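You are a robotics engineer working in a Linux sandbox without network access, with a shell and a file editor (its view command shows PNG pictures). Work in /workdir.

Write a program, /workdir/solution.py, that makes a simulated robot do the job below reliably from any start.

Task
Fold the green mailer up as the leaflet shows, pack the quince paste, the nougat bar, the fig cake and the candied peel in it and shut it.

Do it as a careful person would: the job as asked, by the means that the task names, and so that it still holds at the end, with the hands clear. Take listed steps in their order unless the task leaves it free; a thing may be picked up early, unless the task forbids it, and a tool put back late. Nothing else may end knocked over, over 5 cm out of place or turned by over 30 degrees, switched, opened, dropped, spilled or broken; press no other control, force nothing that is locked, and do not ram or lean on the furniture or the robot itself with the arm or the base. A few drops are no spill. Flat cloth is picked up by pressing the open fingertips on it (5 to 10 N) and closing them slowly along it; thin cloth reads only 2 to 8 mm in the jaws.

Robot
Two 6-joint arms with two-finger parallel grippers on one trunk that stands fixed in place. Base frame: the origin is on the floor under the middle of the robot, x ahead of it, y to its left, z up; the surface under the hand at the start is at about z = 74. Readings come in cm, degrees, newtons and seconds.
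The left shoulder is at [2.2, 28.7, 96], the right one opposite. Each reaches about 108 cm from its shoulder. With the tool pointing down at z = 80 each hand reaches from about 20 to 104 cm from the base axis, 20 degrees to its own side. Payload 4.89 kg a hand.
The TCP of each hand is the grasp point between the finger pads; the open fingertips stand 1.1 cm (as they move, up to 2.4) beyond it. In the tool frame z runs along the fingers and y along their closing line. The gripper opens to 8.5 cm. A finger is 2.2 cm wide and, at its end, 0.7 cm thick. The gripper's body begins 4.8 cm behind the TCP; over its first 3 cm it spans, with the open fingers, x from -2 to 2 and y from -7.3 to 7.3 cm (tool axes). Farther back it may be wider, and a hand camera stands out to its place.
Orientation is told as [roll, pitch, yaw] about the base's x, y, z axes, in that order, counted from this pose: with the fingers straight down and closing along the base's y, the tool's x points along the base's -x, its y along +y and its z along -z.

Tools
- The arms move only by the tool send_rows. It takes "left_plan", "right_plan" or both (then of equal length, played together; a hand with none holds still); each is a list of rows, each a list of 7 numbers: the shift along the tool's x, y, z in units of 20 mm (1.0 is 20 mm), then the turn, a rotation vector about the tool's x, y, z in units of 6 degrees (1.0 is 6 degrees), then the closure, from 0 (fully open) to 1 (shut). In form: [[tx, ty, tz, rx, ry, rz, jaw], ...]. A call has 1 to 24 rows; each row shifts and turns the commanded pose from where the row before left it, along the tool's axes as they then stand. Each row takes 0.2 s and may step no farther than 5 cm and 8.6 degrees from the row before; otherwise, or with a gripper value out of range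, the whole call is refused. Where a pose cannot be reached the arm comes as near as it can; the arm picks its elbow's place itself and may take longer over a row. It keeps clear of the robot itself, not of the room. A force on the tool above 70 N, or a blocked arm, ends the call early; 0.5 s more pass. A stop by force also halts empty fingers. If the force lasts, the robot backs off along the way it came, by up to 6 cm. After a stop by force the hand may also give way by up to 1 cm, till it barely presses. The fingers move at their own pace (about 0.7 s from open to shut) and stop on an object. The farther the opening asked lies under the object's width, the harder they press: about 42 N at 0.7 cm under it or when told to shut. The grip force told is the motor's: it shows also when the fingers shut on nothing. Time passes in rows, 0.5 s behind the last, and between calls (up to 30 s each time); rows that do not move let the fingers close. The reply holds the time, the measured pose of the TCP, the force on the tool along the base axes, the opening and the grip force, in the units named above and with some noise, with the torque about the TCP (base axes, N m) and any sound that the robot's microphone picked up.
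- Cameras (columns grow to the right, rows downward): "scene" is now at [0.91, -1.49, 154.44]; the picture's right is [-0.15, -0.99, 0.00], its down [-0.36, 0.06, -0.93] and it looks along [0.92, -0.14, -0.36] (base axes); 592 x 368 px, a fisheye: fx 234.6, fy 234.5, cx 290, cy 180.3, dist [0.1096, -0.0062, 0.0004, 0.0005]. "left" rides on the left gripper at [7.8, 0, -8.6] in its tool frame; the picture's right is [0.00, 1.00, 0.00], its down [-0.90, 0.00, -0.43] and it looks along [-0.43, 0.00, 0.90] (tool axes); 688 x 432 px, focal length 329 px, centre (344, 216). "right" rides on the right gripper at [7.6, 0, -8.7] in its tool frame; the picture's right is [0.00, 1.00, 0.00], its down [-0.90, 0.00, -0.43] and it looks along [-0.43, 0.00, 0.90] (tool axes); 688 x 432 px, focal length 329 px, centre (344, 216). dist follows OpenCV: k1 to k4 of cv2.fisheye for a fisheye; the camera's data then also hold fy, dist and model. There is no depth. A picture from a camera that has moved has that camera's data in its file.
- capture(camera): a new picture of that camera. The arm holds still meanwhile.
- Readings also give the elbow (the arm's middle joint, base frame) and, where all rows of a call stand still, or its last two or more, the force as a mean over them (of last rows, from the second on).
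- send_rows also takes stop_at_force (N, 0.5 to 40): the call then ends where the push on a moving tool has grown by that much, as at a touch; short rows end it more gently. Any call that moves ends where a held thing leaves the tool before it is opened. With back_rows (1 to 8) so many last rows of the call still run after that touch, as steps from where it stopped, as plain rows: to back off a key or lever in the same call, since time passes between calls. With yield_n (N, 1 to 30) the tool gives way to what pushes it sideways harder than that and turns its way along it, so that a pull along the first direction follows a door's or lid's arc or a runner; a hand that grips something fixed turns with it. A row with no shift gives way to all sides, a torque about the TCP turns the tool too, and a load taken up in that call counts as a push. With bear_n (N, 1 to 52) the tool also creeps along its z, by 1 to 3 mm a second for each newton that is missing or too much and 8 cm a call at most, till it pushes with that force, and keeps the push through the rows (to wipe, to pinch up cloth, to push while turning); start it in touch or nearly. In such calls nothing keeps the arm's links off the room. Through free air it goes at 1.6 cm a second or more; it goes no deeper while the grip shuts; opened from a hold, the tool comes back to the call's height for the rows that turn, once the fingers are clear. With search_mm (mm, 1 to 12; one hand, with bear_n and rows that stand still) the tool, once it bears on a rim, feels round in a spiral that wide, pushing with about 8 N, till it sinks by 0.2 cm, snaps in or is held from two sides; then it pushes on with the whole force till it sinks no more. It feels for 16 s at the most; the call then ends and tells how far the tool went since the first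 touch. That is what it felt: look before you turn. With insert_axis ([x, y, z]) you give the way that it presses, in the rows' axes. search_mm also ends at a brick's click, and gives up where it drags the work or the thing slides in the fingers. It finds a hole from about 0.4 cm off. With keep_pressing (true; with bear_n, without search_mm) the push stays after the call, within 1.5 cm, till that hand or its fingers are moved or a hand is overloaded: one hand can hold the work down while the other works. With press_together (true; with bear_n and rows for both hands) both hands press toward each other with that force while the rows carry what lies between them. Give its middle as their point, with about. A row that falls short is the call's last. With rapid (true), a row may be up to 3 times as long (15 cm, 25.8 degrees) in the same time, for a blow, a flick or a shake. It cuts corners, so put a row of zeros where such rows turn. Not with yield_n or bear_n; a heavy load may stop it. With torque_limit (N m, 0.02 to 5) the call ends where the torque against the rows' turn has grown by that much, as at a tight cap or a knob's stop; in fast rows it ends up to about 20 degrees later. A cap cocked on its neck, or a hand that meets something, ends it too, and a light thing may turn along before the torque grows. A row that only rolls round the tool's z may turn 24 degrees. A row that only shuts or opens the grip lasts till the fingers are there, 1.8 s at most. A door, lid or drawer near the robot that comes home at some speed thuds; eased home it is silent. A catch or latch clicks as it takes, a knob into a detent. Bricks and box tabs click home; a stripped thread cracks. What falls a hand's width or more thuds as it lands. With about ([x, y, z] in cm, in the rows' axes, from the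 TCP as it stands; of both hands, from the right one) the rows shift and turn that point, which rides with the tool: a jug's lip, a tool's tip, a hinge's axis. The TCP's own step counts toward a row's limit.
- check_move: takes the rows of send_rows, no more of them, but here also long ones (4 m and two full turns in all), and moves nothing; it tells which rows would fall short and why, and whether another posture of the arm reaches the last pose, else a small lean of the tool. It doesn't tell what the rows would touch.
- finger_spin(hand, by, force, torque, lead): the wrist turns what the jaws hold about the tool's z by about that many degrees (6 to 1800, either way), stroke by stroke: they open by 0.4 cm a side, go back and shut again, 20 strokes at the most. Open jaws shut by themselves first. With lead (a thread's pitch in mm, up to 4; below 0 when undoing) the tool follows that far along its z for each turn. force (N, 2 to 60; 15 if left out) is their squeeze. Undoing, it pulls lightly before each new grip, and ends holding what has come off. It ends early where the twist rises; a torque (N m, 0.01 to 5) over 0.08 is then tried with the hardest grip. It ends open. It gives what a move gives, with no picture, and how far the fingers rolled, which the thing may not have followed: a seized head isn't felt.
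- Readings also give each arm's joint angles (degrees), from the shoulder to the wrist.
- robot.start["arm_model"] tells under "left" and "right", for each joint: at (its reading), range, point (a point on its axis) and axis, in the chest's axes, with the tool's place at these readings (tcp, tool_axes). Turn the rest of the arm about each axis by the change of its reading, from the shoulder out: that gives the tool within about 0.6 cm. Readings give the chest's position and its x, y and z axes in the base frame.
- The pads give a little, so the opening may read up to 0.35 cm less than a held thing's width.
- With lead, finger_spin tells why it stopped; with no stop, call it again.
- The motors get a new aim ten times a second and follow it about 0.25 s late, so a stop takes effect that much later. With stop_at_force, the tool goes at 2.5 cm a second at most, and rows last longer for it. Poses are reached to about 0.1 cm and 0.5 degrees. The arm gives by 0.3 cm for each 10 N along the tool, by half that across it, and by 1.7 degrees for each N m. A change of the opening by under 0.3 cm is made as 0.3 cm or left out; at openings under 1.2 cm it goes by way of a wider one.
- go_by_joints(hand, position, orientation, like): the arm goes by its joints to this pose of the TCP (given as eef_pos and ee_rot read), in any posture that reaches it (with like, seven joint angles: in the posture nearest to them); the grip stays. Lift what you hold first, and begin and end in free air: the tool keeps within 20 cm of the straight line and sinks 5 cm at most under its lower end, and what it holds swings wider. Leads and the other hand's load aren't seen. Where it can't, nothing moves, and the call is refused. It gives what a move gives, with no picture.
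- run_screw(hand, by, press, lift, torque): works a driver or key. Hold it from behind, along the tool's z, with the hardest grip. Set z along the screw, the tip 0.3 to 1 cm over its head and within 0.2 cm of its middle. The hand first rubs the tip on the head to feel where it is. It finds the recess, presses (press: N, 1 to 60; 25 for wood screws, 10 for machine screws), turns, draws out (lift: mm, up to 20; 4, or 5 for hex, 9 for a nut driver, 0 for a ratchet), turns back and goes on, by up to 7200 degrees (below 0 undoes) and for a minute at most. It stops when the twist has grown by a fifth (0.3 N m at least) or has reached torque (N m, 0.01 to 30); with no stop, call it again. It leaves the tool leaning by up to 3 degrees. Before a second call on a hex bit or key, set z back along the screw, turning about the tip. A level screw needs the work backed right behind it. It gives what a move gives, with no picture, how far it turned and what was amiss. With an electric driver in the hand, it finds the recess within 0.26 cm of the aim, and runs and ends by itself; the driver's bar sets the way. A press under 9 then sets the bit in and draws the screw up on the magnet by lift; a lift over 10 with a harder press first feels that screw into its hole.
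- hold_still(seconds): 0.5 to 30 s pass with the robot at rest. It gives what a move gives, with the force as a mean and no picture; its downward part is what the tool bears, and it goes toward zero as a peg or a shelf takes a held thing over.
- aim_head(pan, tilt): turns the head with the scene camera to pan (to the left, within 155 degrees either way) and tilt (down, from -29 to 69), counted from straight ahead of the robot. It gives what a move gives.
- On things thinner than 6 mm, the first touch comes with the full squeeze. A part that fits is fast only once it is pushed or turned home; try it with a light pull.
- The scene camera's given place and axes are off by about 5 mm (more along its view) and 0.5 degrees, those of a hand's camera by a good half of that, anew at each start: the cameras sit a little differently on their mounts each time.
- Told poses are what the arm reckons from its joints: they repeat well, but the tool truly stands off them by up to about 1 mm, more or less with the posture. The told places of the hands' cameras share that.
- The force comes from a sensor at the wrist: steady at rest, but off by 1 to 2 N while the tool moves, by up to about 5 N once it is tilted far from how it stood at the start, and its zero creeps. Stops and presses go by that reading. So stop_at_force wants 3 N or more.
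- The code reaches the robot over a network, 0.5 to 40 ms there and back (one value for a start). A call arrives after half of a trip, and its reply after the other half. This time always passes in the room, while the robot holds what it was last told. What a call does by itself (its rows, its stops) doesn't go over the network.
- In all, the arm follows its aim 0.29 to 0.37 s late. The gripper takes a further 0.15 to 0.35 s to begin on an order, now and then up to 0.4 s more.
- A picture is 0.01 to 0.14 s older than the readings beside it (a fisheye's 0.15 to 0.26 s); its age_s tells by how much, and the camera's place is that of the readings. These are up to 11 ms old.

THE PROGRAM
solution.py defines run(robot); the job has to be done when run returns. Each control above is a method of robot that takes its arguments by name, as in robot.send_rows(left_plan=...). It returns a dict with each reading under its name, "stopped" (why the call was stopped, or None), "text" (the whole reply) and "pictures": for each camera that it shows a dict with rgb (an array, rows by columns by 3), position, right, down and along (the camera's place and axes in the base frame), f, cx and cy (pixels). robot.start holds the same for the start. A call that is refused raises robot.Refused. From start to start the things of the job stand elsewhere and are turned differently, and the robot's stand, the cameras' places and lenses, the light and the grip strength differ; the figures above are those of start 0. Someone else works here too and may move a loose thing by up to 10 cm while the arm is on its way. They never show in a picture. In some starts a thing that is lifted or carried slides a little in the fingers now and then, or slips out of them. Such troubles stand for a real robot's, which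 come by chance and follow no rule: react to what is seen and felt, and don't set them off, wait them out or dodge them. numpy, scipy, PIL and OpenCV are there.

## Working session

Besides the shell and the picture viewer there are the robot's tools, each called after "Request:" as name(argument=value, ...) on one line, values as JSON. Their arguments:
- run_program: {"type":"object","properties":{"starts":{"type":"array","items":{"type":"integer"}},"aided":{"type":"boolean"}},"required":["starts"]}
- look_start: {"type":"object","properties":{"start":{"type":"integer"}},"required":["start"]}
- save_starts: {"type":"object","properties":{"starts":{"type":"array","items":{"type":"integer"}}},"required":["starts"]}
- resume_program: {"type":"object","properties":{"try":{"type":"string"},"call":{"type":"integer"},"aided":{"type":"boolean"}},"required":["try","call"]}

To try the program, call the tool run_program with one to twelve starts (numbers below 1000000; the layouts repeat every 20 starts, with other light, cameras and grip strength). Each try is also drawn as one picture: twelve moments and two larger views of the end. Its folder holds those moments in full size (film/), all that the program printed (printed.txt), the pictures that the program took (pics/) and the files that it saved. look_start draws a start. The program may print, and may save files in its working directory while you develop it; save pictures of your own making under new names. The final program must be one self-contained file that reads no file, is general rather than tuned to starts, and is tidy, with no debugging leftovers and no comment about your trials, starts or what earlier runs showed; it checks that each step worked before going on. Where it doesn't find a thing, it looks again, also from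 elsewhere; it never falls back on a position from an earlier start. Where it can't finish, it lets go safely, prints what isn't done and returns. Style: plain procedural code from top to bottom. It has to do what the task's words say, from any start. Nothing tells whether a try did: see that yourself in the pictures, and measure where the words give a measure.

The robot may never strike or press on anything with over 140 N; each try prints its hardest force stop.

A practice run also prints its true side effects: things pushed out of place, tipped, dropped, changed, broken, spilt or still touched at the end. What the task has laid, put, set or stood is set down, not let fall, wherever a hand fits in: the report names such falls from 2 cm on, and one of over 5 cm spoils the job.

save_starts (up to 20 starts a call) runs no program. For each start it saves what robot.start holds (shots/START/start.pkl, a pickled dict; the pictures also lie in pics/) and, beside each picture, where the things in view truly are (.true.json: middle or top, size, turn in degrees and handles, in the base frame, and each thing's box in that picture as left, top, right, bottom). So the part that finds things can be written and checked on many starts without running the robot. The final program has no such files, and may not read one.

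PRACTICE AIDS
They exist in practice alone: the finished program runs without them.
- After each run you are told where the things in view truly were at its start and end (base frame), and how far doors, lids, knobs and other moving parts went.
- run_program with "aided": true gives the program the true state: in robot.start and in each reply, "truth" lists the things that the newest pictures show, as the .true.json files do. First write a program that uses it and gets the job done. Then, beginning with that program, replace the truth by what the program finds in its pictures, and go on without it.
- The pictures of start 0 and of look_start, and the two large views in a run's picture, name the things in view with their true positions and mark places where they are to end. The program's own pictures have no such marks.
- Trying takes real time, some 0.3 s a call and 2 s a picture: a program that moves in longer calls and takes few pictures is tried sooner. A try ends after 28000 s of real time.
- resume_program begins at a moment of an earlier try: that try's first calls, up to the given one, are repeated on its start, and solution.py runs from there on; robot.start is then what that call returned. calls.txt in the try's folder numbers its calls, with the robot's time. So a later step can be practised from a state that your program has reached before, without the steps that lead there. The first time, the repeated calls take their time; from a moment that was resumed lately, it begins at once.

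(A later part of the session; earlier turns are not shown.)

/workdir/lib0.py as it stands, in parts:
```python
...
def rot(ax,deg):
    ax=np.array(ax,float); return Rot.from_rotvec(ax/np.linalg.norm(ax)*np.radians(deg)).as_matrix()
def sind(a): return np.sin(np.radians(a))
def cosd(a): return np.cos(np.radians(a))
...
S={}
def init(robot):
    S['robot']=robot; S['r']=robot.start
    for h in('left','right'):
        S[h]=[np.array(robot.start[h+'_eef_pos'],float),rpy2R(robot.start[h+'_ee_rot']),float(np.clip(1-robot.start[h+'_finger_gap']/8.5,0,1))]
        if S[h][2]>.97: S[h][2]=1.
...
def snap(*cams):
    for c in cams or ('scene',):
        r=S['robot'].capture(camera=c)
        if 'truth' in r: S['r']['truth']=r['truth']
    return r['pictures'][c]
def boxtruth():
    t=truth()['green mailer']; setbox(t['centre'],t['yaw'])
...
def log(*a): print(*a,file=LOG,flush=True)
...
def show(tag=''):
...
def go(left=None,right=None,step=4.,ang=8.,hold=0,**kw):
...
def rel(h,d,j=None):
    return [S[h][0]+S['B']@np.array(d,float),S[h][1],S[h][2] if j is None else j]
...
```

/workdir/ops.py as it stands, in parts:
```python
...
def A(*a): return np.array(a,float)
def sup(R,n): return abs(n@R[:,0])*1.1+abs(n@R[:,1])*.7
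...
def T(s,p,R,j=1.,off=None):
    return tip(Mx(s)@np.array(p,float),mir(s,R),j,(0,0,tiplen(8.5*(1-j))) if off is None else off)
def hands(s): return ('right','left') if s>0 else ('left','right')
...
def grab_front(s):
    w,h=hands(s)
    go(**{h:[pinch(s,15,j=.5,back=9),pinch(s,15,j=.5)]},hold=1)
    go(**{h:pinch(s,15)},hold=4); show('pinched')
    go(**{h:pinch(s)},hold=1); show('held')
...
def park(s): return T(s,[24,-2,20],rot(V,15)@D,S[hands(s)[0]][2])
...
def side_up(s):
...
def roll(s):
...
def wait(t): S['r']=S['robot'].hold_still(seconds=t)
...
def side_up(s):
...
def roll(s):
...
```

```bash
cd /workdir; cat log.txt | cut -c1-200 | tail -n +3; rm log.txt
```

```text
[14] hold |l -3.03 8.71 0.79 F -3.5 -4.6 11.5 |r 3.01 -10.97 -3.97 F 1.7 -0.4 0.2 |
[24] up |l -3.01 8.81 0.80 F -2.7 -3.6 12.9 |r 3.01 -0.10 13.66 F 1.5 -1.2 -1.7 |M 60.4 -7.9 79.5 -87 70 | BW=70 FW=4 lid=1
[26] down |l -3.01 8.82 0.81 F -3.0 -3.7 13.2 |r 3.01 -13.38 1.55 F 1.3 0.4 0.1 |M 57.7 -8.0 77.4 -87 35 | BW=34 FW=1
[30] over |l -1.07 3.72 7.10 F -3.1 -1.2 2.9 g8.53 |r 2.44 -11.74 -4.06 F 1.2 -0.1 0.7 |M 57.6 -8.0 77.4 -87 34 |
[33] hold |l -1.01 1.67 0.70 F -6.5 -8.9 30.1 g8.55 |r 2.43 -11.79 -4.03 F 0.8 -0.1 0.4 |M 56.5 -8.1 74.1 -87 0 | BW=33
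[36] lifted |l -0.95 2.01 0.93 F -4.1 -2.1 32.8 g8.61 |r 2.43 -11.08 -0.50 F 0.9 -2.3 -3.6 |M 56.9 -8.1 74.8 -87 7 | BW=32 FW=11 LOW=2 lid=0 ROW=1
[42] over |l -0.98 2.01 0.70 F -4.1 1.7 25.5 g8.61 |r 0.26 -2.80 2.62 F 10.5 -14.2 13.7 |M 56.9 -8.1 74.1 -87 0 | FW=148 LFE=-29 LOW=0 RFE=-29 ROW=0
[48] held |l -0.99 2.03 0.70 F -4.3 1.8 25.7 g8.61 |r 0.21 -2.67 2.54 F 8.3 -10.1 10.8 |M 56.9 -8.0 74.1 -87 0 | FW=150 LFE=-41 RFE=-41
[51] back |l -0.99 2.03 0.70 F -4.5 1.5 26.2 g8.61 |r 5.49 -14.09 9.90 F 1.4 0.1 -0.3 | FW=88 LFE=-19 RFE=-19
[59] hold |l -17.87 0.07 0.71 F -0.4 -6.5 22.7 g8.55 |r 6.28 22.32 5.24 F 6.1 4.2 2.2 |M 56.9 -8.0 74.9 -87 4 | BW=29 LBE=2 LOW=4
[65] over |l -17.87 0.11 0.71 F 0.0 -3.6 23.0 g8.55 |r 2.01 -6.57 11.94 F 1.1 0.2 2.0 |M 57.0 -8.0 74.2 -87 0 | LBE=-0 LIW=1 LOW=-0 lid=7 TF=1
[69] over |l -17.87 0.10 0.71 F 0.1 -2.8 22.1 g8.55 |r 1.04 1.58 3.43 F -1.0 -1.5 26.2 |M 57.0 -8.0 74.1 -87 0 | BW=148 FW=85 LBE=-25 lid=8 RBE=-25
[76] held |l -17.88 0.12 0.71 F 0.1 -2.9 22.5 g8.55 |r 1.10 1.58 2.77 F 1.0 1.6 12.1 | BW=154 LBE=-52 lid=-2 RBE=-52
[81] back |l -17.88 0.10 0.71 F -0.8 -5.5 23.3 g8.61 |r 19.98 8.98 23.92 F -0.3 0.8 -0.3 |M 56.3 -8.1 74.2 -89 0 | BW=92 FW=85 LBE=-24 lid=7
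[83] away |l -20.79 -0.05 9.76 F -0.3 -0.9 -0.4 g8.53 |r 23.95 -1.92 19.91 F 0.9 0.9 0.2 |M 56.3 -8.0 74.1 -89 0 |
[87] pinched |l -3.48 -6.31 2.55 F 0.1 -0.6 -1.0 g0.29 |r 24.02 -0.48 19.92 F 0.3 0.5 0.0 |M 56.3 -8.0 74.2 -89 0 | BW=91 FW=75
[89] held |l -3.48 -5.69 2.64 F -0.4 -0.7 -0.6 g0.29 |r 24.01 -0.48 19.92 F 0.2 0.7 -0.3 |M 56.3 -8.1 74.2 -89 0 | BW=90 FW=88
[99] front ear |l -3.63 -5.74 2.67 F -1.1 -1.3 -0.4 g0.29 |r 7.84 -2.24 1.82 F 1.1 1.5 -0.5 |M 56.2 -8.1 74.2 -89 0 | BW=89 RBE=-24 RFE=131
[101] back |l -3.61 -5.73 2.66 F -0.7 -0.9 -0.5 g0.29 |r 17.02 -4.00 2.98 F 0.1 0.3 -0.5 |M 56.3 -8.1 74.2 -89 0 | RFE=76
[111] back ear |l -3.61 -5.71 2.65 F -1.1 -0.2 -0.7 g0.32 |r 8.09 2.25 1.90 F 1.6 0.1 0.2 |M 56.3 -8.0 74.2 -89 0 | BW=90 RBE=126
[114] back |l -3.60 -5.73 2.65 F -0.2 -0.8 0.1 g0.29 |r 24.00 -2.04 19.97 F 0.6 0.7 -0.2 |M 56.3 -8.1 74.2 -89 0 | BW=88
[117] lifted |l -3.55 -6.84 9.34 F 1.3 0.1 -2.2 g0.29 |r 27.00 0.98 2.97 F 0.3 0.9 0.4 |M 56.3 -8.1 81.1 -89 0 | FW=62
[121] propped |l -3.52 -5.67 2.85 F -1.9 -0.6 2.3 g0.32 |r 19.77 1.03 1.04 F 1.6 0.1 -0.5 |M 56.4 -8.0 74.3 -88 1 | BW=86 FW=88 RBE=73 RIW=7 ROW=13 RWT=8
[124] side up |l -3.55 -5.72 2.74 F -1.1 -1.0 0.4 g0.29 |r 10.49 0.09 10.06 F 1.1 0.7 -0.1 |M 56.3 -8.0 74.2 -89 0 | BW=79 RBE=88 RFE=89 RIW=6 ROW=84 RWT=6
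[128] turned |l -3.44 -5.72 2.73 F -0.0 -1.0 0.4 g0.29 |r 22.01 0.02 4.50 F 0.8 0.7 0.1 g5.57 | RBE=73 RFE=83 RIW=1 ROW=39 RWT=1
[131] 20 |l -3.48 -5.73 2.73 F -2.2 -1.5 -0.1 g0.29 |r 11.00 0.01 7.52 F 2.5 0.8 -0.1 g5.57 |M 56.3 -8.0 74.2 -88 0 | BW=78 RBE=90 RFE=90 RIW=8 ROW=90 RWT=10
[132] 90 |l -3.47 -5.71 2.72 F -2.4 -1.0 0.0 g0.32 |r 7.99 0.04 4.68 F 1.8 1.3 2.7 g5.57 |M 56.3 -7.9 74.2 -88 0 | BW=79 RBE=96 RIW=16 RWT=67
[134] 112 |l -3.45 -5.71 2.71 F -1.2 -0.4 -0.4 g0.32 |r 8.11 0.09 4.04 F 0.7 -0.8 4.4 g4.64 |M 56.3 -8.0 74.2 -88 0 | BW=80 RBE=98 RIW=32 RWT=74
[136] 135 |l -3.44 -5.71 2.72 F -0.8 -0.6 0.1 g0.32 |r 8.34 0.10 3.42 F 0.3 0.3 3.2 g3.48 | RBE=93 RIW=62 ROW=90 RWT=70
[137] 155 |l -3.45 -5.68 2.75 F -0.2 0.2 0.4 g0.32 |r 8.85 0.08 3.01 F 0.6 -0.4 3.3 g2.49 |M 56.3 -8.0 74.2 -88 1 | RBE=89 RFE=89 RIW=84 ROW=88 RWT=69
  !! stopped in row 4 (right hand): the held thing left the tool; the commanded pose is now the measured one
[141] 170 |l -3.45 -5.70 2.78 F -0.7 -0.9 0.4 g0.29 |r 9.22 0.04 2.72 F 0.9 -0.1 0.1 g1.68 |M 56.3 -8.0 74.3 -89 1 | BW=81 RIW=104 ROW=89 RWT=63
[143] shut |l -3.47 -5.70 2.77 F -2.5 -1.1 -0.2 g0.32 |r 9.53 0.08 2.69 F 2.4 0.6 0.1 g0.93 | BW=82 RBE=90 RIW=115 ROW=90 RWT=65
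[144] down |l -3.47 -5.69 2.77 F -2.6 -0.9 -0.5 g0.32 |r 9.52 0.07 2.68 F 2.0 1.1 6.6 g0.93 |
[145] down |l -3.47 -5.70 2.77 F -2.4 -0.5 -0.8 g0.32 |r 9.52 0.07 2.68 F 2.8 -0.5 14.0 g0.93 |
[148] open |l -3.41 -5.69 2.77 F 0.4 -0.6 -0.2 g0.29 |r 9.51 0.06 2.82 F -0.9 -0.2 0.7 g3.45 |M 56.3 -8.1 74.3 -89 1 | RIW=98 ROW=88 RWT=59
[149] away |l -3.44 -5.70 2.76 F -1.2 -0.9 -0.9 g0.29 |r 9.50 -0.01 12.14 F 0.1 -0.0 -0.2 g3.45 |M 56.3 -8.1 74.2 -89 1 | lid=6 RBE=80 RFE=85 RIW=66 ROW=50 RWT=38
```

```bash
cd /workdir; awk '$2>80 && $2<130' runs/029_start2/calls.txt | tr '\n' ';'; cat >> ops.py <<'E'
def ear_path(s,f,R,angs,r=3.7):
    out=[]
    for a,w in angs:
        d=A(cosd(a),-f*sind(a),0); n=A(-sind(a),-f*cosd(a),0)
        out.append(T(s,A(9.5,f*5.65,w)+d*r-n*(.15+sup(R,n)),R))
    return out
def ears(s):
    w,h=hands(s)
    R=rot(V,45)@D
    IN=[(a,2.6) for a in (-35,0,20,40,60,80,100)]; ON=[(120,2.2),(135,1.8),(150,1.4)]; OUT=[(a,1.6) for a in (120,100,80,60)]
    go(**{w:[T(s,[20,-11,10],R),T(s,[13,-11,3],R)]+ear_path(s,-1,R,IN+ON)},step=3,hold=2); wait(5); show('front ear')
    go(**{w:ear_path(s,-1,R,OUT)+[T(s,[17,-4,3],R)]},step=3); show('back')
    go(**{w:[T(s,[18.5,0,3],R),T(s,[18.5,11,2.6],R),T(s,[13.3,11,2.6],R)]+ear_path(s,1,R,IN+ON)},step=3,hold=2); wait(5); show('back ear')
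    go(**{w:ear_path(s,1,R,OUT)+[T(s,[19,3,4],R),park(s)]},step=3); show('back')
E
cat > solution.py <<'E'
exec(open('/workdir/lib0.py').read()); exec(open('/workdir/ops.py').read())
def loc(): snap(); boxtruth()
def run(robot):
    init(robot); loc()
    grab_front(1); loc(); ears(1); loc(); side_up(1); loc(); roll(1); loc(); snap('left','right')
E
```

```text
29 81.1 s send_rows;30 82.7 s send_rows;31 82.7 s capture;32 85.0 s send_rows;33 87.3 s send_rows;34 88.6 s send_rows;35 88.7 s capture;36 94.5 s send_rows;37 99.0 s hold_still;38 100.9 s send_rows;39 105.4 s send_rows;40 110.9 s hold_still;41 114.2 s send_rows;42 114.3 s capture;43 117.2 s send_rows;44 119.0 s send_rows;45 120.9 s send_rows;46 123.8 s send_rows;47 126.1 s send_rows;48 126.1 s capture;49 127.9 s send_rows;
```

Request:
resume_program(try="029_start2", call=30, aided=true)

```text
start 2: the program ran to its end; ended at 148 s after 33 calls; force stops 0; side effects: gift box front is still touched; picture: runs/030_start2/film.png
truly, at the start (base frame, cm): green mailer middle [66.0, -10.1, 74.1], turned -91.0 degrees; quince paste middle [71.8, 21.7, 74.9], turned 14.0 degrees; green mailer inside top [66.4, -10.1, 74.3], turned -91.0 degrees; nougat bar middle [87.4, 9.5, 74.8], turned -157.0 degrees; fig cake middle [55.8, -45.0, 74.9], turned -163.0 degrees; candied peel middle [66.6, -39.1, 74.8], turned -16.0 degrees; green mailer left inner wall middle [66.3, 9.1, 74.1], turned to 0.0 degrees (shut 90.0, open 0.0); green mailer left wall top middle [66.3, 5.9, 74.1], turned to 0.0 degrees (shut 90.0, open 0.0); green mailer left outer wall middle [66.2, 2.7, 74.1], turned to -0.0 degrees (shut 90.0, open 0.0); green mailer left front ear middle [57.8, 2.0, 74.1], turned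 to -0.0 degrees (shut 90.0, open 0.0); green mailer left back ear middle [74.6, 1.8, 74.1], turned to 0.0 degrees (shut 90.0, open 0.0); green mailer front wall middle [57.5, -9.9, 74.1], turned to 0.0 degrees (shut 90.0, open 0.0); green mailer left lid wing middle [83.2, 0.5, 74.1], turned to 0.0 degrees (shut 90.0, open 0.0); green mailer back wall middle [74.6, -10.2, 74.1], turned to -0.0 degrees (shut 90.0, open 0.0); green mailer right inner wall middle [65.8, -29.2, 74.1], turned to 0.0 degrees (shut 90.0, open 0.0); green mailer right wall top middle [65.8, -26.0, 74.1], turned to 0.0 degrees (shut 90.0, open 0.0)
truly, at the end (base frame, cm): green mailer middle [56.3, -8.1, 74.2], turned -89.0 degrees; quince paste middle [71.8, 21.7, 74.9], turned 14.0 degrees; green mailer inside top [56.7, -8.1, 74.3], turned -89.0 degrees; nougat bar middle [87.4, 9.5, 74.8], turned -157.0 degrees; fig cake middle [55.8, -45.0, 74.9], turned -163.0 degrees; candied peel middle [66.6, -39.1, 74.8], turned -16.0 degrees; green mailer front wall middle [50.6, -8.3, 77.0], turned to 87.9 degrees (shut 90.0, open 0.0); green mailer right lid wing middle [62.5, -18.9, 85.5], turned to 0.5 degrees (shut 90.0, open 0.0); green mailer left front ear middle [49.5, 3.6, 76.9], turned to -18.6 degrees (shut 90.0, open 0.0); green mailer right inner wall middle [56.5, -19.1, 81.0], turned to 35.2 degrees (shut 90.0, open 0.0); green mailer right wall top middle [56.6, -21.5, 79.0], turned to 56.9 degrees (shut 90.0, open 0.0); green mailer left outer wall middle [56.1, 4.6, 74.2], turned to 0.6 degrees (shut 90.0, open 0.0); green mailer lid middle [62.3, -8.1, 85.5], turned to 5.5 degrees (shut 90.0, open 0.0); green mailer right front ear middle [53.3, -17.9, 77.0], turned to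 86.4 degrees (shut 90.0, open 0.0); green mailer tuck flap middle [62.0, -8.1, 93.5], turned to 0.8 degrees (shut 90.0, open 0.0); green mailer right outer wall middle [56.6, -19.8, 76.4], turned to 51.2 degrees (shut 90.0, open 0.0)
truly, parts that move: green mailer left inner wall turns from 90 (shut) to 0 (open) degrees: 0 at the start, -0.1 to 0.7 on the way, 0.4 at the end; green mailer left wall top turns from 90 (shut) to 0 (open) degrees: 0 at the start, -0.6 to 0.1 on the way, -0.4 at the end; green mailer left outer wall turns from 90 (shut) to 0 (open) degrees: -0 at the start, -0 to 4.4 on the way, 0.6 at the end; green mailer left front ear turns from 90 (shut) to 0 (open) degrees: -0 at the start, -40.8 to -0 on the way, -18.6 at the end; green mailer left back ear turns from 90 (shut) to 0 (open) degrees: 0 at the start, -51.9 to 2.1 on the way, -24.5 at the end; green mailer front wall turns from 90 (shut) to 0 (open) degrees: 0 at the start, 0 to 150 on the way, 87.9 at the end; green mailer left lid wing turns from 90 (shut) to 0 (open) degrees: 0 at the start, 0 to 0.1 on the way, 0 at the end; green mailer back wall turns from 90 (shut) to 0 (open) degrees: -0 at the start, -0 to 154.3 on the way, 86.1 at the end
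```

```bash
cd /workdir; cat log.txt | cut -c1-200 | tail -n +3; rm log.txt
```

```text
[100] front ear |l -3.64 -5.68 2.74 F -0.7 -1.5 -0.7 g0.29 |r 7.03 -2.64 1.40 F 0.7 1.4 0.4 | BW=88 RBE=-24 RFE=147
[102] back |l -3.64 -5.67 2.74 F -0.7 -0.8 -0.8 g0.29 |r 17.09 -4.07 3.06 F -0.2 0.3 -0.1 | RFE=86
[112] back ear |l -3.67 -5.68 2.74 F -1.4 -0.6 -0.4 g0.32 |r 7.05 2.60 1.39 F 1.1 -0.2 0.3 |M 56.3 -8.0 74.2 -88 0 | BW=90 LOW=1 RBE=144
[116] back |l -3.65 -5.72 2.73 F -1.0 -1.0 -0.8 g0.29 |r 24.04 -2.10 20.05 F 0.8 0.4 0.0 |M 56.3 -8.1 74.2 -89 0 | BW=87 lid=6
[119] lifted |l -3.53 -6.84 9.43 F 2.0 -0.1 -2.2 g0.29 |r 27.12 0.99 3.04 F 0.6 0.4 0.4 |M 56.3 -8.2 81.1 -89 1 | FW=62
[122] propped |l -3.53 -5.65 2.87 F -2.2 -0.7 2.1 g0.32 |r 19.79 0.93 1.11 F 2.1 0.4 -0.7 |M 56.4 -8.0 74.3 -88 1 | BW=86 FW=88 RBE=84 RIW=7 ROW=13 RWT=8
[125] side up |l -3.55 -5.70 2.77 F -0.7 -2.1 0.6 g0.29 |r 10.52 0.01 10.11 F 1.6 1.4 -0.3 |M 56.3 -8.1 74.3 -89 1 | FW=89 RBE=89 RFE=89 RIW=5 ROW=85 RWT=6
[129] turned |l -3.54 -5.69 2.77 F -0.5 -1.6 1.1 g0.29 |r 22.08 -0.01 4.55 F 0.5 0.6 0.2 g5.57 |M 56.3 -8.1 74.2 -89 0 | FW=88 RBE=84 RIW=1 ROW=39 RWT=1
[132] 20 |l -3.57 -5.69 2.76 F -2.3 -1.5 0.5 g0.29 |r 11.03 -0.05 7.51 F 2.6 0.4 0.1 g5.51 | BW=85 RBE=90 RFE=90 RIW=8 ROW=90 RWT=10
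[133] 90 |l -3.56 -5.68 2.77 F -2.2 -1.3 0.5 g0.32 |r 8.08 -0.01 4.70 F 1.2 0.3 2.4 g5.57 |M 56.4 -8.1 74.2 -88 0 | RIW=12 RWT=70
[135] 112 |l -3.54 -5.68 2.76 F -1.2 -1.1 0.4 g0.32 |r 8.17 0.00 3.95 F 1.2 0.7 2.7 g4.61 | RIW=10 RWT=93
[137] 135 |l -3.55 -5.68 2.76 F -1.1 -1.2 0.6 g0.29 |r 8.39 -0.00 3.44 F -0.7 0.4 3.7 g3.57 |M 56.4 -8.1 74.2 -89 0 | RIW=29 RWT=98
[138] 155 |l -3.51 -5.69 2.74 F 1.0 -0.9 0.1 g0.29 |r 8.84 -0.05 2.99 F -1.4 0.3 2.9 g2.41 |M 56.3 -8.2 74.2 -89 0 | BW=86 RIW=52
[140] 170 |l -3.43 -5.67 2.74 F 3.3 0.1 -0.4 g0.29 |r 9.10 -0.04 2.95 F -4.9 -2.0 6.8 g2.0 |M 56.4 -8.2 74.2 -89 0 | RIW=60
[142] shut |l -3.39 -5.65 2.72 F 4.8 0.9 -1.0 g0.29 |r 9.26 -0.00 3.04 F -6.2 -3.6 10.2 g1.91 |M 56.4 -8.3 74.1 -89 0 | RIW=63 ROW=89 RWT=98
[143] down |l -3.39 -5.65 2.72 F 5.2 1.3 -1.2 g0.29 |r 9.27 0.00 3.04 F -6.8 -3.0 17.1 g1.91 |
[144] down |l -3.39 -5.65 2.72 F 5.3 1.8 -2.1 g0.29 |r 9.27 0.00 3.04 F -6.7 -5.1 24.9 g1.91 | RIW=64
[147] open |l -3.52 -5.68 2.73 F 0.6 -0.5 -0.3 g0.29 |r 9.20 -0.02 3.19 F 0.2 0.5 1.1 g3.39 |M 56.3 -8.2 74.2 -89 0 | RBE=89 RIW=53 RWT=94
[148] away |l -3.53 -5.69 2.72 F -0.6 -1.2 -0.5 g0.29 |r 9.52 0.04 12.17 F 0.6 -0.3 -0.4 g3.39 |M 56.3 -8.1 74.2 -89 0 | RBE=84 RFE=86 RIW=35 RWT=57 TF=1
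```

```bash
cd /workdir; awk '$2>124' runs/030_start2/calls.txt | tr '\n' ';'; cat > solution.py <<'E'
exec(open('/workdir/lib0.py').read()); exec(open('/workdir/ops.py').read())
def loc(): snap(); boxtruth()
def jaw(s,w,g,al=0):
    c=A(cosd(al),0,-sind(al))
    return T(s,A(9.98,0,w)-c*g/2+A(0,0,-c[2]*g/2)*-1*0,rot(V,al)@D,float(1-g/8.5))
def run(robot):
    init(robot); loc(); show('start')
    go(right=[jaw(1,3.2,3.2,10),jaw(1,1.2,3.4,0)],step=.7,ang=5,hold=2); show('deep'); snap('left','right')
    for w,g in((1.5,2.8),(1.9,2.3),(2.3,1.8),(2.7,1.3),(3.,1.)):
        go(right=jaw(1,w,g),step=.2,hold=2); show(f'{w} {g}'); log(S['r']['right_finger_force'])
    snap('left','right')
    go(right=rel('right',[0,0,0],1.),hold=3); show('shut'); log(S['r']['right_finger_force'])
    go(right=jaw(1,3,2),hold=3); show('open'); snap('left')
    go(right=rel('right',[0,0,8]),hold=1); show('away'); snap('left','right')
E
```

```text
46 124.9 s send_rows;47 127.2 s send_rows;48 127.2 s capture;49 129.0 s send_rows;50 131.7 s send_rows;51 133.4 s send_rows;52 135.1 s send_rows;53 136.8 s send_rows;54 138.3 s send_rows;55 139.8 s send_rows;56 141.5 s send_rows;57 142.8 s send_rows;58 144.1 s send_rows;59 146.8 s send_rows;60 148.3 s send_rows;61 148.3 s capture;62 148.4 s capture;63 148.4 s capture;
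```

Request:
resume_program(try="030_start2", call=53, aided=true)

```text
start 2: the program ran to its end; ended at 154 s after 17 calls; force stops 0; side effects: gift box front is still touched; picture: runs/031_start2/film.png
truly, at the start (base frame, cm): green mailer middle [66.0, -10.1, 74.1], turned -91.0 degrees; quince paste middle [71.8, 21.7, 74.9], turned 14.0 degrees; green mailer inside top [66.4, -10.1, 74.3], turned -91.0 degrees; nougat bar middle [87.4, 9.5, 74.8], turned -157.0 degrees; fig cake middle [55.8, -45.0, 74.9], turned -163.0 degrees; candied peel middle [66.6, -39.1, 74.8], turned -16.0 degrees; green mailer left inner wall middle [66.3, 9.1, 74.1], turned to 0.0 degrees (shut 90.0, open 0.0); green mailer left wall top middle [66.3, 5.9, 74.1], turned to 0.0 degrees (shut 90.0, open 0.0); green mailer left outer wall middle [66.2, 2.7, 74.1], turned to -0.0 degrees (shut 90.0, open 0.0); green mailer left front ear middle [57.8, 2.0, 74.1], turned to -0.0 degrees (shut 90.0, open 0.0); green mailer left back ear middle [74.6, 1.8, 74.1], turned to 0.0 degrees (shut 90.0, open 0.0); green mailer front wall middle [57.5, -9.9, 74.1], turned to 0.0 degrees (shut 90.0, open 0.0); green mailer left lid wing middle [83.2, 0.5, 74.1], turned to 0.0 degrees (shut 90.0, open 0.0); green mailer back wall middle [74.6, -10.2, 74.1], turned to -0.0 degrees (shut 90.0, open 0.0); green mailer right inner wall middle [65.8, -29.2, 74.1], turned to 0.0 degrees (shut 90.0, open 0.0); green mailer right wall top middle [65.8, -26.0, 74.1], turned to 0.0 degrees (shut 90.0, open 0.0)
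truly, at the end (base frame, cm): green mailer middle [56.3, -8.2, 74.3], turned -89.0 degrees; quince paste middle [71.8, 21.7, 74.9], turned 14.0 degrees; green mailer inside top [56.7, -8.2, 74.5], turned -89.0 degrees; nougat bar middle [87.4, 9.5, 74.8], turned -157.0 degrees; fig cake middle [55.8, -45.0, 74.9], turned -163.0 degrees; candied peel middle [66.6, -39.1, 74.8], turned -16.0 degrees; green mailer front wall middle [50.6, -8.2, 77.2], turned to 87.8 degrees (shut 90.0, open 0.0); green mailer right lid wing middle [62.8, -18.7, 85.9], turned to 0.6 degrees (shut 90.0, open 0.0); green mailer right wall top middle [56.5, -17.6, 80.4], turned to 78.2 degrees (shut 90.0, open 0.0); green mailer left front ear middle [49.6, 3.6, 76.8], turned to -18.6 degrees (shut 90.0, open 0.0); green mailer right inner wall middle [56.5, -17.3, 77.6], turned to 100.9 degrees (shut 90.0, open 0.0); green mailer right outer wall middle [56.5, -18.0, 77.5], turned to 89.6 degrees (shut 90.0, open 0.0); green mailer right front ear middle [53.2, -17.7, 77.4], turned to 89.5 degrees (shut 90.0, open 0.0); green mailer left outer wall middle [56.1, 4.5, 74.2], turned to 1.4 degrees (shut 90.0, open 0.0); green mailer lid middle [62.6, -7.9, 85.6], turned to 5.3 degrees (shut 90.0, open 0.0); green mailer back wall middle [62.3, -8.0, 77.2], turned to 84.2 degrees (shut 90.0, open 0.0)
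truly, parts that move: green mailer left inner wall turns from 90 (shut) to 0 (open) degrees: 0 at the start, 0 to 0.4 on the way, 0.4 at the end; green mailer left wall top turns from 90 (shut) to 0 (open) degrees: 0 at the start, -0.5 to 0 on the way, -0.4 at the end; green mailer left outer wall turns from 90 (shut) to 0 (open) degrees: -0 at the start, -0 to 2.4 on the way, 1.4 at the end; green mailer left front ear turns from 90 (shut) to 0 (open) degrees: -0 at the start, -18.7 to -0 on the way, -18.6 at the end; green mailer left back ear turns from 90 (shut) to 0 (open) degrees: 0 at the start, -24.5 to 0 on the way, -24.4 at the end; green mailer front wall turns from 90 (shut) to 0 (open) degrees: 0 at the start, 0 to 90.7 on the way, 87.8 at the end; green mailer left lid wing turns from 90 (shut) to 0 (open) degrees: 0 at the start, 0 to 0 on the way, 0 at the end; green mailer back wall turns from 90 (shut) to 0 (open) degrees: -0 at the start, -0 to 92.2 on the way, 84.2 at the end
```

```bash
cd /workdir; cat log.txt | cut -c1-200; rm log.txt; python mont.py c=2 s=1 -6
```

```text
[137] start |l -3.56 -5.77 2.76 F -1.1 -1.2 0.6 g0.29 |r 8.37 -0.11 3.43 F -0.7 0.4 3.7 g3.57 |M 56.4 -8.1 74.2 -89 0 | BW=86 FW=88 LFE=-19 lid=6 RBE=90 RIW=29 ROW=90 RWT=98
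[139] deep |l -3.52 -5.76 2.74 F 0.4 -0.7 0.1 g0.29 |r 8.32 -0.01 1.14 F -0.7 0.2 1.0 g3.51 | RIW=53
[142] 1.5 2.8 |l -3.55 -5.78 2.74 F -0.5 -0.6 0.3 g0.29 |r 8.69 0.03 1.38 F 0.6 -0.2 -0.8 g2.73 |M 56.3 -8.1 74.2 -89 0 | LBE=-24 RFE=90 RIW=60
2.2
[144] 1.9 2.3 |l -3.52 -5.76 2.79 F -0.5 -1.0 1.8 g0.29 |r 8.83 0.02 1.71 F -0.0 -0.2 -3.2 g2.52 |M 56.4 -8.2 74.3 -89 1 | RIW=63 ROW=89 RWT=98
5.2
[145] 2.3 1.8 |l -3.47 -5.77 2.87 F 0.8 -0.8 3.2 g0.29 |r 9.08 -0.02 2.10 F -0.9 0.0 -3.1 g2.15 |M 56.4 -8.3 74.5 -89 2 | FW=89 LOW=2 RIW=77 RWT=88
8.6
[148] 2.7 1.3 |l -3.52 -5.76 2.91 F -0.5 -0.9 4.5 g0.29 |r 9.36 -0.03 2.48 F 0.8 0.6 -3.3 g1.57 |M 56.4 -8.3 74.7 -89 3 | FW=89 RIW=99 RWT=73
5.0
[149] 3.0 1.0 |l -3.52 -5.77 2.94 F -1.3 -1.0 5.2 g0.29 |r 9.49 -0.03 2.75 F 0.7 -0.1 -4.0 g1.19 |M 56.4 -8.3 74.8 -89 4 | BW=85 FW=90 LOW=2 RIW=107 ROW=90 RWT=70
6.2
[151] shut |l -3.58 -5.77 2.92 F -1.7 -0.8 4.7 g0.29 |r 9.54 -0.02 2.71 F 1.5 0.1 -4.9 g0.96 |M 56.4 -8.2 74.8 -89 4 | RIW=110
25.6
[152] open |l -3.61 -5.79 2.81 F -0.2 -0.3 4.0 g0.29 |r 9.03 0.01 2.93 F 0.9 -0.4 0.1 g2.03 |M 56.3 -8.2 74.4 -89 1 | FW=88 LOW=2 RIW=101 RWT=78
[154] away |l -3.61 -5.79 2.80 F -0.4 -0.5 3.9 g0.32 |r 8.96 -0.03 10.90 F 0.2 -0.7 -0.2 g2.03 |M 56.3 -8.2 74.3 -89 1 |
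/workdir/runs/031_start2 ['076_scene', '078_left', '079_right', '086_left', '087_right', '090_left', '093_left', '094_right']
```

View /workdir/pics/a.png

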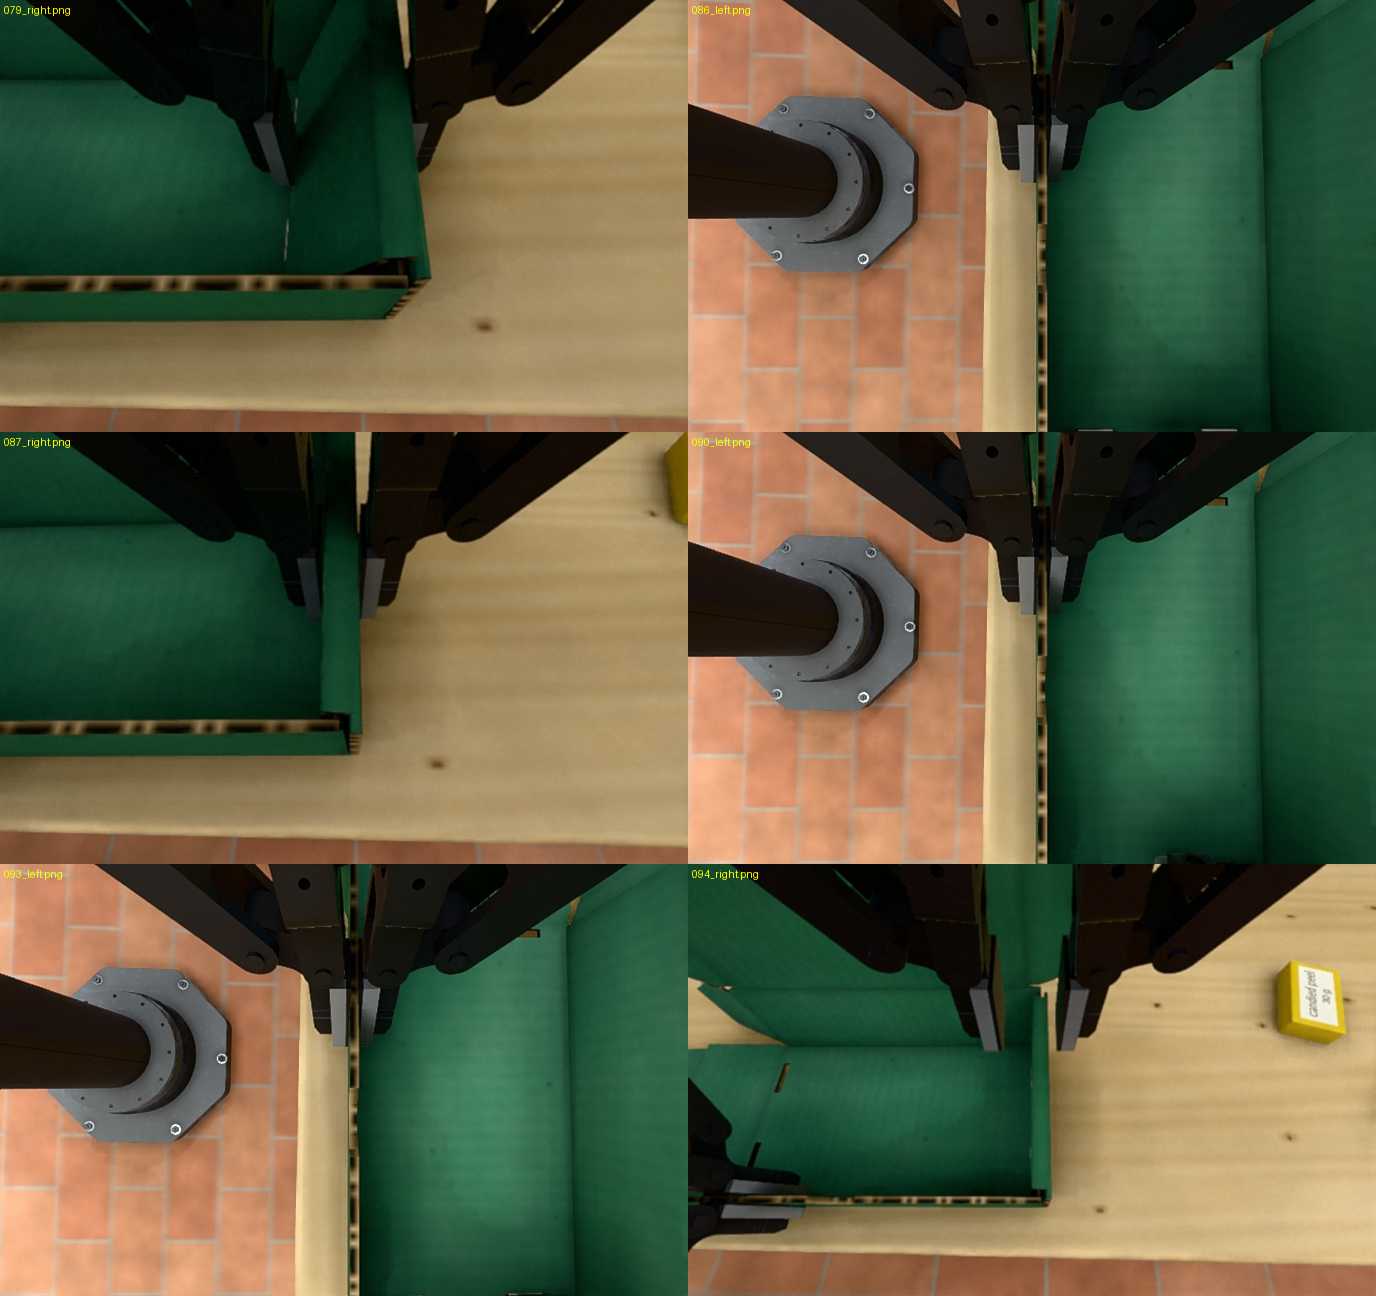

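```bash
cd /workdir; ls; cat lib0.py; cat solution.py
```

```text
cam.py
d1.py
dry.py
e1.py
hv0.pkl
hv1.pkl
hv2.pkl
last.sh
lib0.py
mont.py
ops.py
ov.py
pics
runs
shots
solution.py
start0
summ.py
import re, numpy as np, cv2, time, json, pickle
from scipy.spatial.transform import Rotation as Rot, Slerp
np.set_printoptions(precision=2,suppress=True,linewidth=200)
R0=np.diag([-1.,1,-1])
def rpy2R(r): return Rot.from_euler('xyz',r,degrees=True).as_matrix()@R0
def R2rpy(R): return Rot.from_matrix(R@R0).as_euler('xyz',degrees=True)
def rot(ax,deg):
    ax=np.array(ax,float); return Rot.from_rotvec(ax/np.linalg.norm(ax)*np.radians(deg)).as_matrix()
def sind(a): return np.sin(np.radians(a))
def cosd(a): return np.cos(np.radians(a))
U,V,W=np.eye(3)
S={}
def init(robot):
    S['robot']=robot; S['r']=robot.start
    for h in('left','right'):
        S[h]=[np.array(robot.start[h+'_eef_pos'],float),rpy2R(robot.start[h+'_ee_rot']),float(np.clip(1-robot.start[h+'_finger_gap']/8.5,0,1))]
        if S[h][2]>.97: S[h][2]=1.
def meas(h): return np.array(S['r'][h+'_eef_pos'],float),rpy2R(S['r'][h+'_ee_rot'])
def sync(h): S[h][:2]=meas(h)
def setbox(c,yaw): S['c']=np.array([c[0],c[1],74.]); S['B']=rot(W,yaw)
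def B(p): return S['c']+S['B']@np.array(p,float)
def iB(p): return S['B'].T@(np.array(p,float)-S['c'])
def truth():
    return {t['name'].replace('green mailer ',''):t for t in S['r'].get('truth',[])}
def snap(*cams):
    for c in cams or ('scene',):
        r=S['robot'].capture(camera=c)
        if 'truth' in r: S['r']['truth']=r['truth']
    return r['pictures'][c]
def boxtruth():
    t=truth()['green mailer']; setbox(t['centre'],t['yaw'])
def short(n): return ''.join(w[0] for w in n.split()).upper() if n not in('lid',) else n
LOG=open('/workdir/log.txt','a')
def log(*a): print(*a,file=LOG,flush=True)
PREV={}
def show(tag=''):
    r=S['r']; s=f"[{r['clock']:.0f}] {tag}"
    f=lambda v,n=2:' '.join(f'{x:.{n}f}' for x in v)
    for h in('left','right'):
        p,R=meas(h); s+=f" |{h[0]} {f(iB(p+R[:,2]*tiplen(r[h+'_finger_gap'])))} F {f(S['B'].T@np.array(r[h+'_contact_force']),1)}"
        if r[h+'_finger_gap']>.03: s+=f" g{r[h+'_finger_gap']}"
    t=truth()
    if t:
        m=t.get('green mailer')
        if m:
            k=f"{f(m['centre'],1)} {m['yaw']:.0f} {m['tilt']}"
            if PREV.get('m')!=k: s+=' |M '+k
            PREV['m']=k
        s+=' |'
        for n,x in sorted(t.items()):
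            if 'now' in x and abs(x['now']-PREV.get(n,0))>.6:
                s+=f" {short(n)}={x['now']:.0f}"; PREV[n]=x['now']
    log(s)
def tiplen(gap): return np.sqrt(5.75**2-(gap/2-.57)**2)-3.32
def frame(z,y):
    z=np.array(z,float); z/=np.linalg.norm(z); y=np.array(y,float); y=y-z*(y@z); y/=np.linalg.norm(y)
    return np.stack([np.cross(y,z),y,z],1)
def tip(p,Rb,j=1.,off=(0,0,2.4)):
    R=S['B']@Rb
    return [B(p)-R@np.array(off,float),R,j]
def go(left=None,right=None,step=4.,ang=8.,hold=0,**kw):
    ways={h:(w if isinstance(w[0],list) else [w]) for h,w in(('left',left),('right',right)) if w is not None}
    m=max(len(w) for w in ways.values())
    path={h:[] for h in ways}; cur={h:S[h] for h in ways}
    for k in range(m):
        tg={h:w[min(k,len(w)-1)] for h,w in ways.items()}
        n=max(1,*[int(np.ceil(max(np.linalg.norm(tg[h][0]-cur[h][0])/step,np.degrees(Rot.from_matrix(cur[h][1].T@tg[h][1]).magnitude())/ang)-1e-6)) for h in ways])
        for h in ways:
            p,R,_=cur[h]; p1,R1,j=tg[h]; rv=Rot.from_matrix(R.T@R1).as_rotvec()
            path[h]+=[[p+(p1-p)*i/n,R@Rot.from_rotvec(rv*i/n).as_matrix(),j] for i in range(1,n+1)]
        cur=tg
    for h in ways: path[h]+=[path[h][-1]]*hold
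    N=len(next(iter(path.values()))); i=0
    while i<N:
        rows={}
        for h in ways:
            rows[h+'_plan']=[]; p,R,_=S[h]
            for p1,R1,j in path[h][i:i+24]:
                rows[h+'_plan'].append([float(x) for x in(*(R.T@(p1-p)/2),*(np.degrees(Rot.from_matrix(R.T@R1).as_rotvec())/6),j)]); p,R=p1,R1
        r=S['robot'].send_rows(**rows,**kw); S['r']=r
        ex=[l for l in r['text'].split('\n') if not l.startswith(('clock','left_','right_','chest','head pan','left joints','right joints','stops so far'))]
        if ex: log('  !!',' / '.join(ex)[:300])
        if r['stopped']:
            sync('left'); sync('right')
            if 'held thing' not in r['stopped']:
                if kw: return r
                raise RuntimeError('stopped')
            k=int(re.search(r'row (\d+)',r['text']).group(1))
            i+=max(0,k-2)
            for h in ways: S[h][2]=path[h][i][2]
            h0=next(iter(ways))
            rest={h:path[h][i:] for h in ways}
            return go(**rest,step=step+.01,ang=ang+.01)
        i=min(N,i+24)
        for h in ways: S[h]=list(path[h][i-1])
        if 'reach' in r['text'] or 'short' in r['text']: show('short'); raise RuntimeError('short')
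    return r
def rel(h,d,j=None):
    return [S[h][0]+S['B']@np.array(d,float),S[h][1],S[h][2] if j is None else j]
def chk(h,*poses):
    p,R,_=S[h]; rows=[]
    for p1,R1,j in poses:
        rows.append([float(x) for x in(*(R.T@(p1-p)/2),*(np.degrees(Rot.from_matrix(R.T@R1).as_rotvec())/6),j)]); p,R=p1,R1
    try: r=S['robot'].check_move(**{h+'_plan':rows})
    except Exception as e: return 'EXC '+str(e)
    return r['text'].replace('\n',' / ')
exec(open('/workdir/lib0.py').read()); exec(open('/workdir/ops.py').read())
def loc(): snap(); boxtruth()
def jaw(s,w,g,al=0):
    c=A(cosd(al),0,-sind(al))
    return T(s,A(9.98,0,w)-c*g/2+A(0,0,-c[2]*g/2)*-1*0,rot(V,al)@D,float(1-g/8.5))
def run(robot):
    init(robot); loc(); show('start')
    go(right=[jaw(1,3.2,3.2,10),jaw(1,1.2,3.4,0)],step=.7,ang=5,hold=2); show('deep'); snap('left','right')
    for w,g in((1.5,2.8),(1.9,2.3),(2.3,1.8),(2.7,1.3),(3.,1.)):
        go(right=jaw(1,w,g),step=.2,hold=2); show(f'{w} {g}'); log(S['r']['right_finger_force'])
    snap('left','right')
    go(right=rel('right',[0,0,0],1.),hold=3); show('shut'); log(S['r']['right_finger_force'])
    go(right=jaw(1,3,2),hold=3); show('open'); snap('left')
    go(right=rel('right',[0,0,8]),hold=1); show('away'); snap('left','right')
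```

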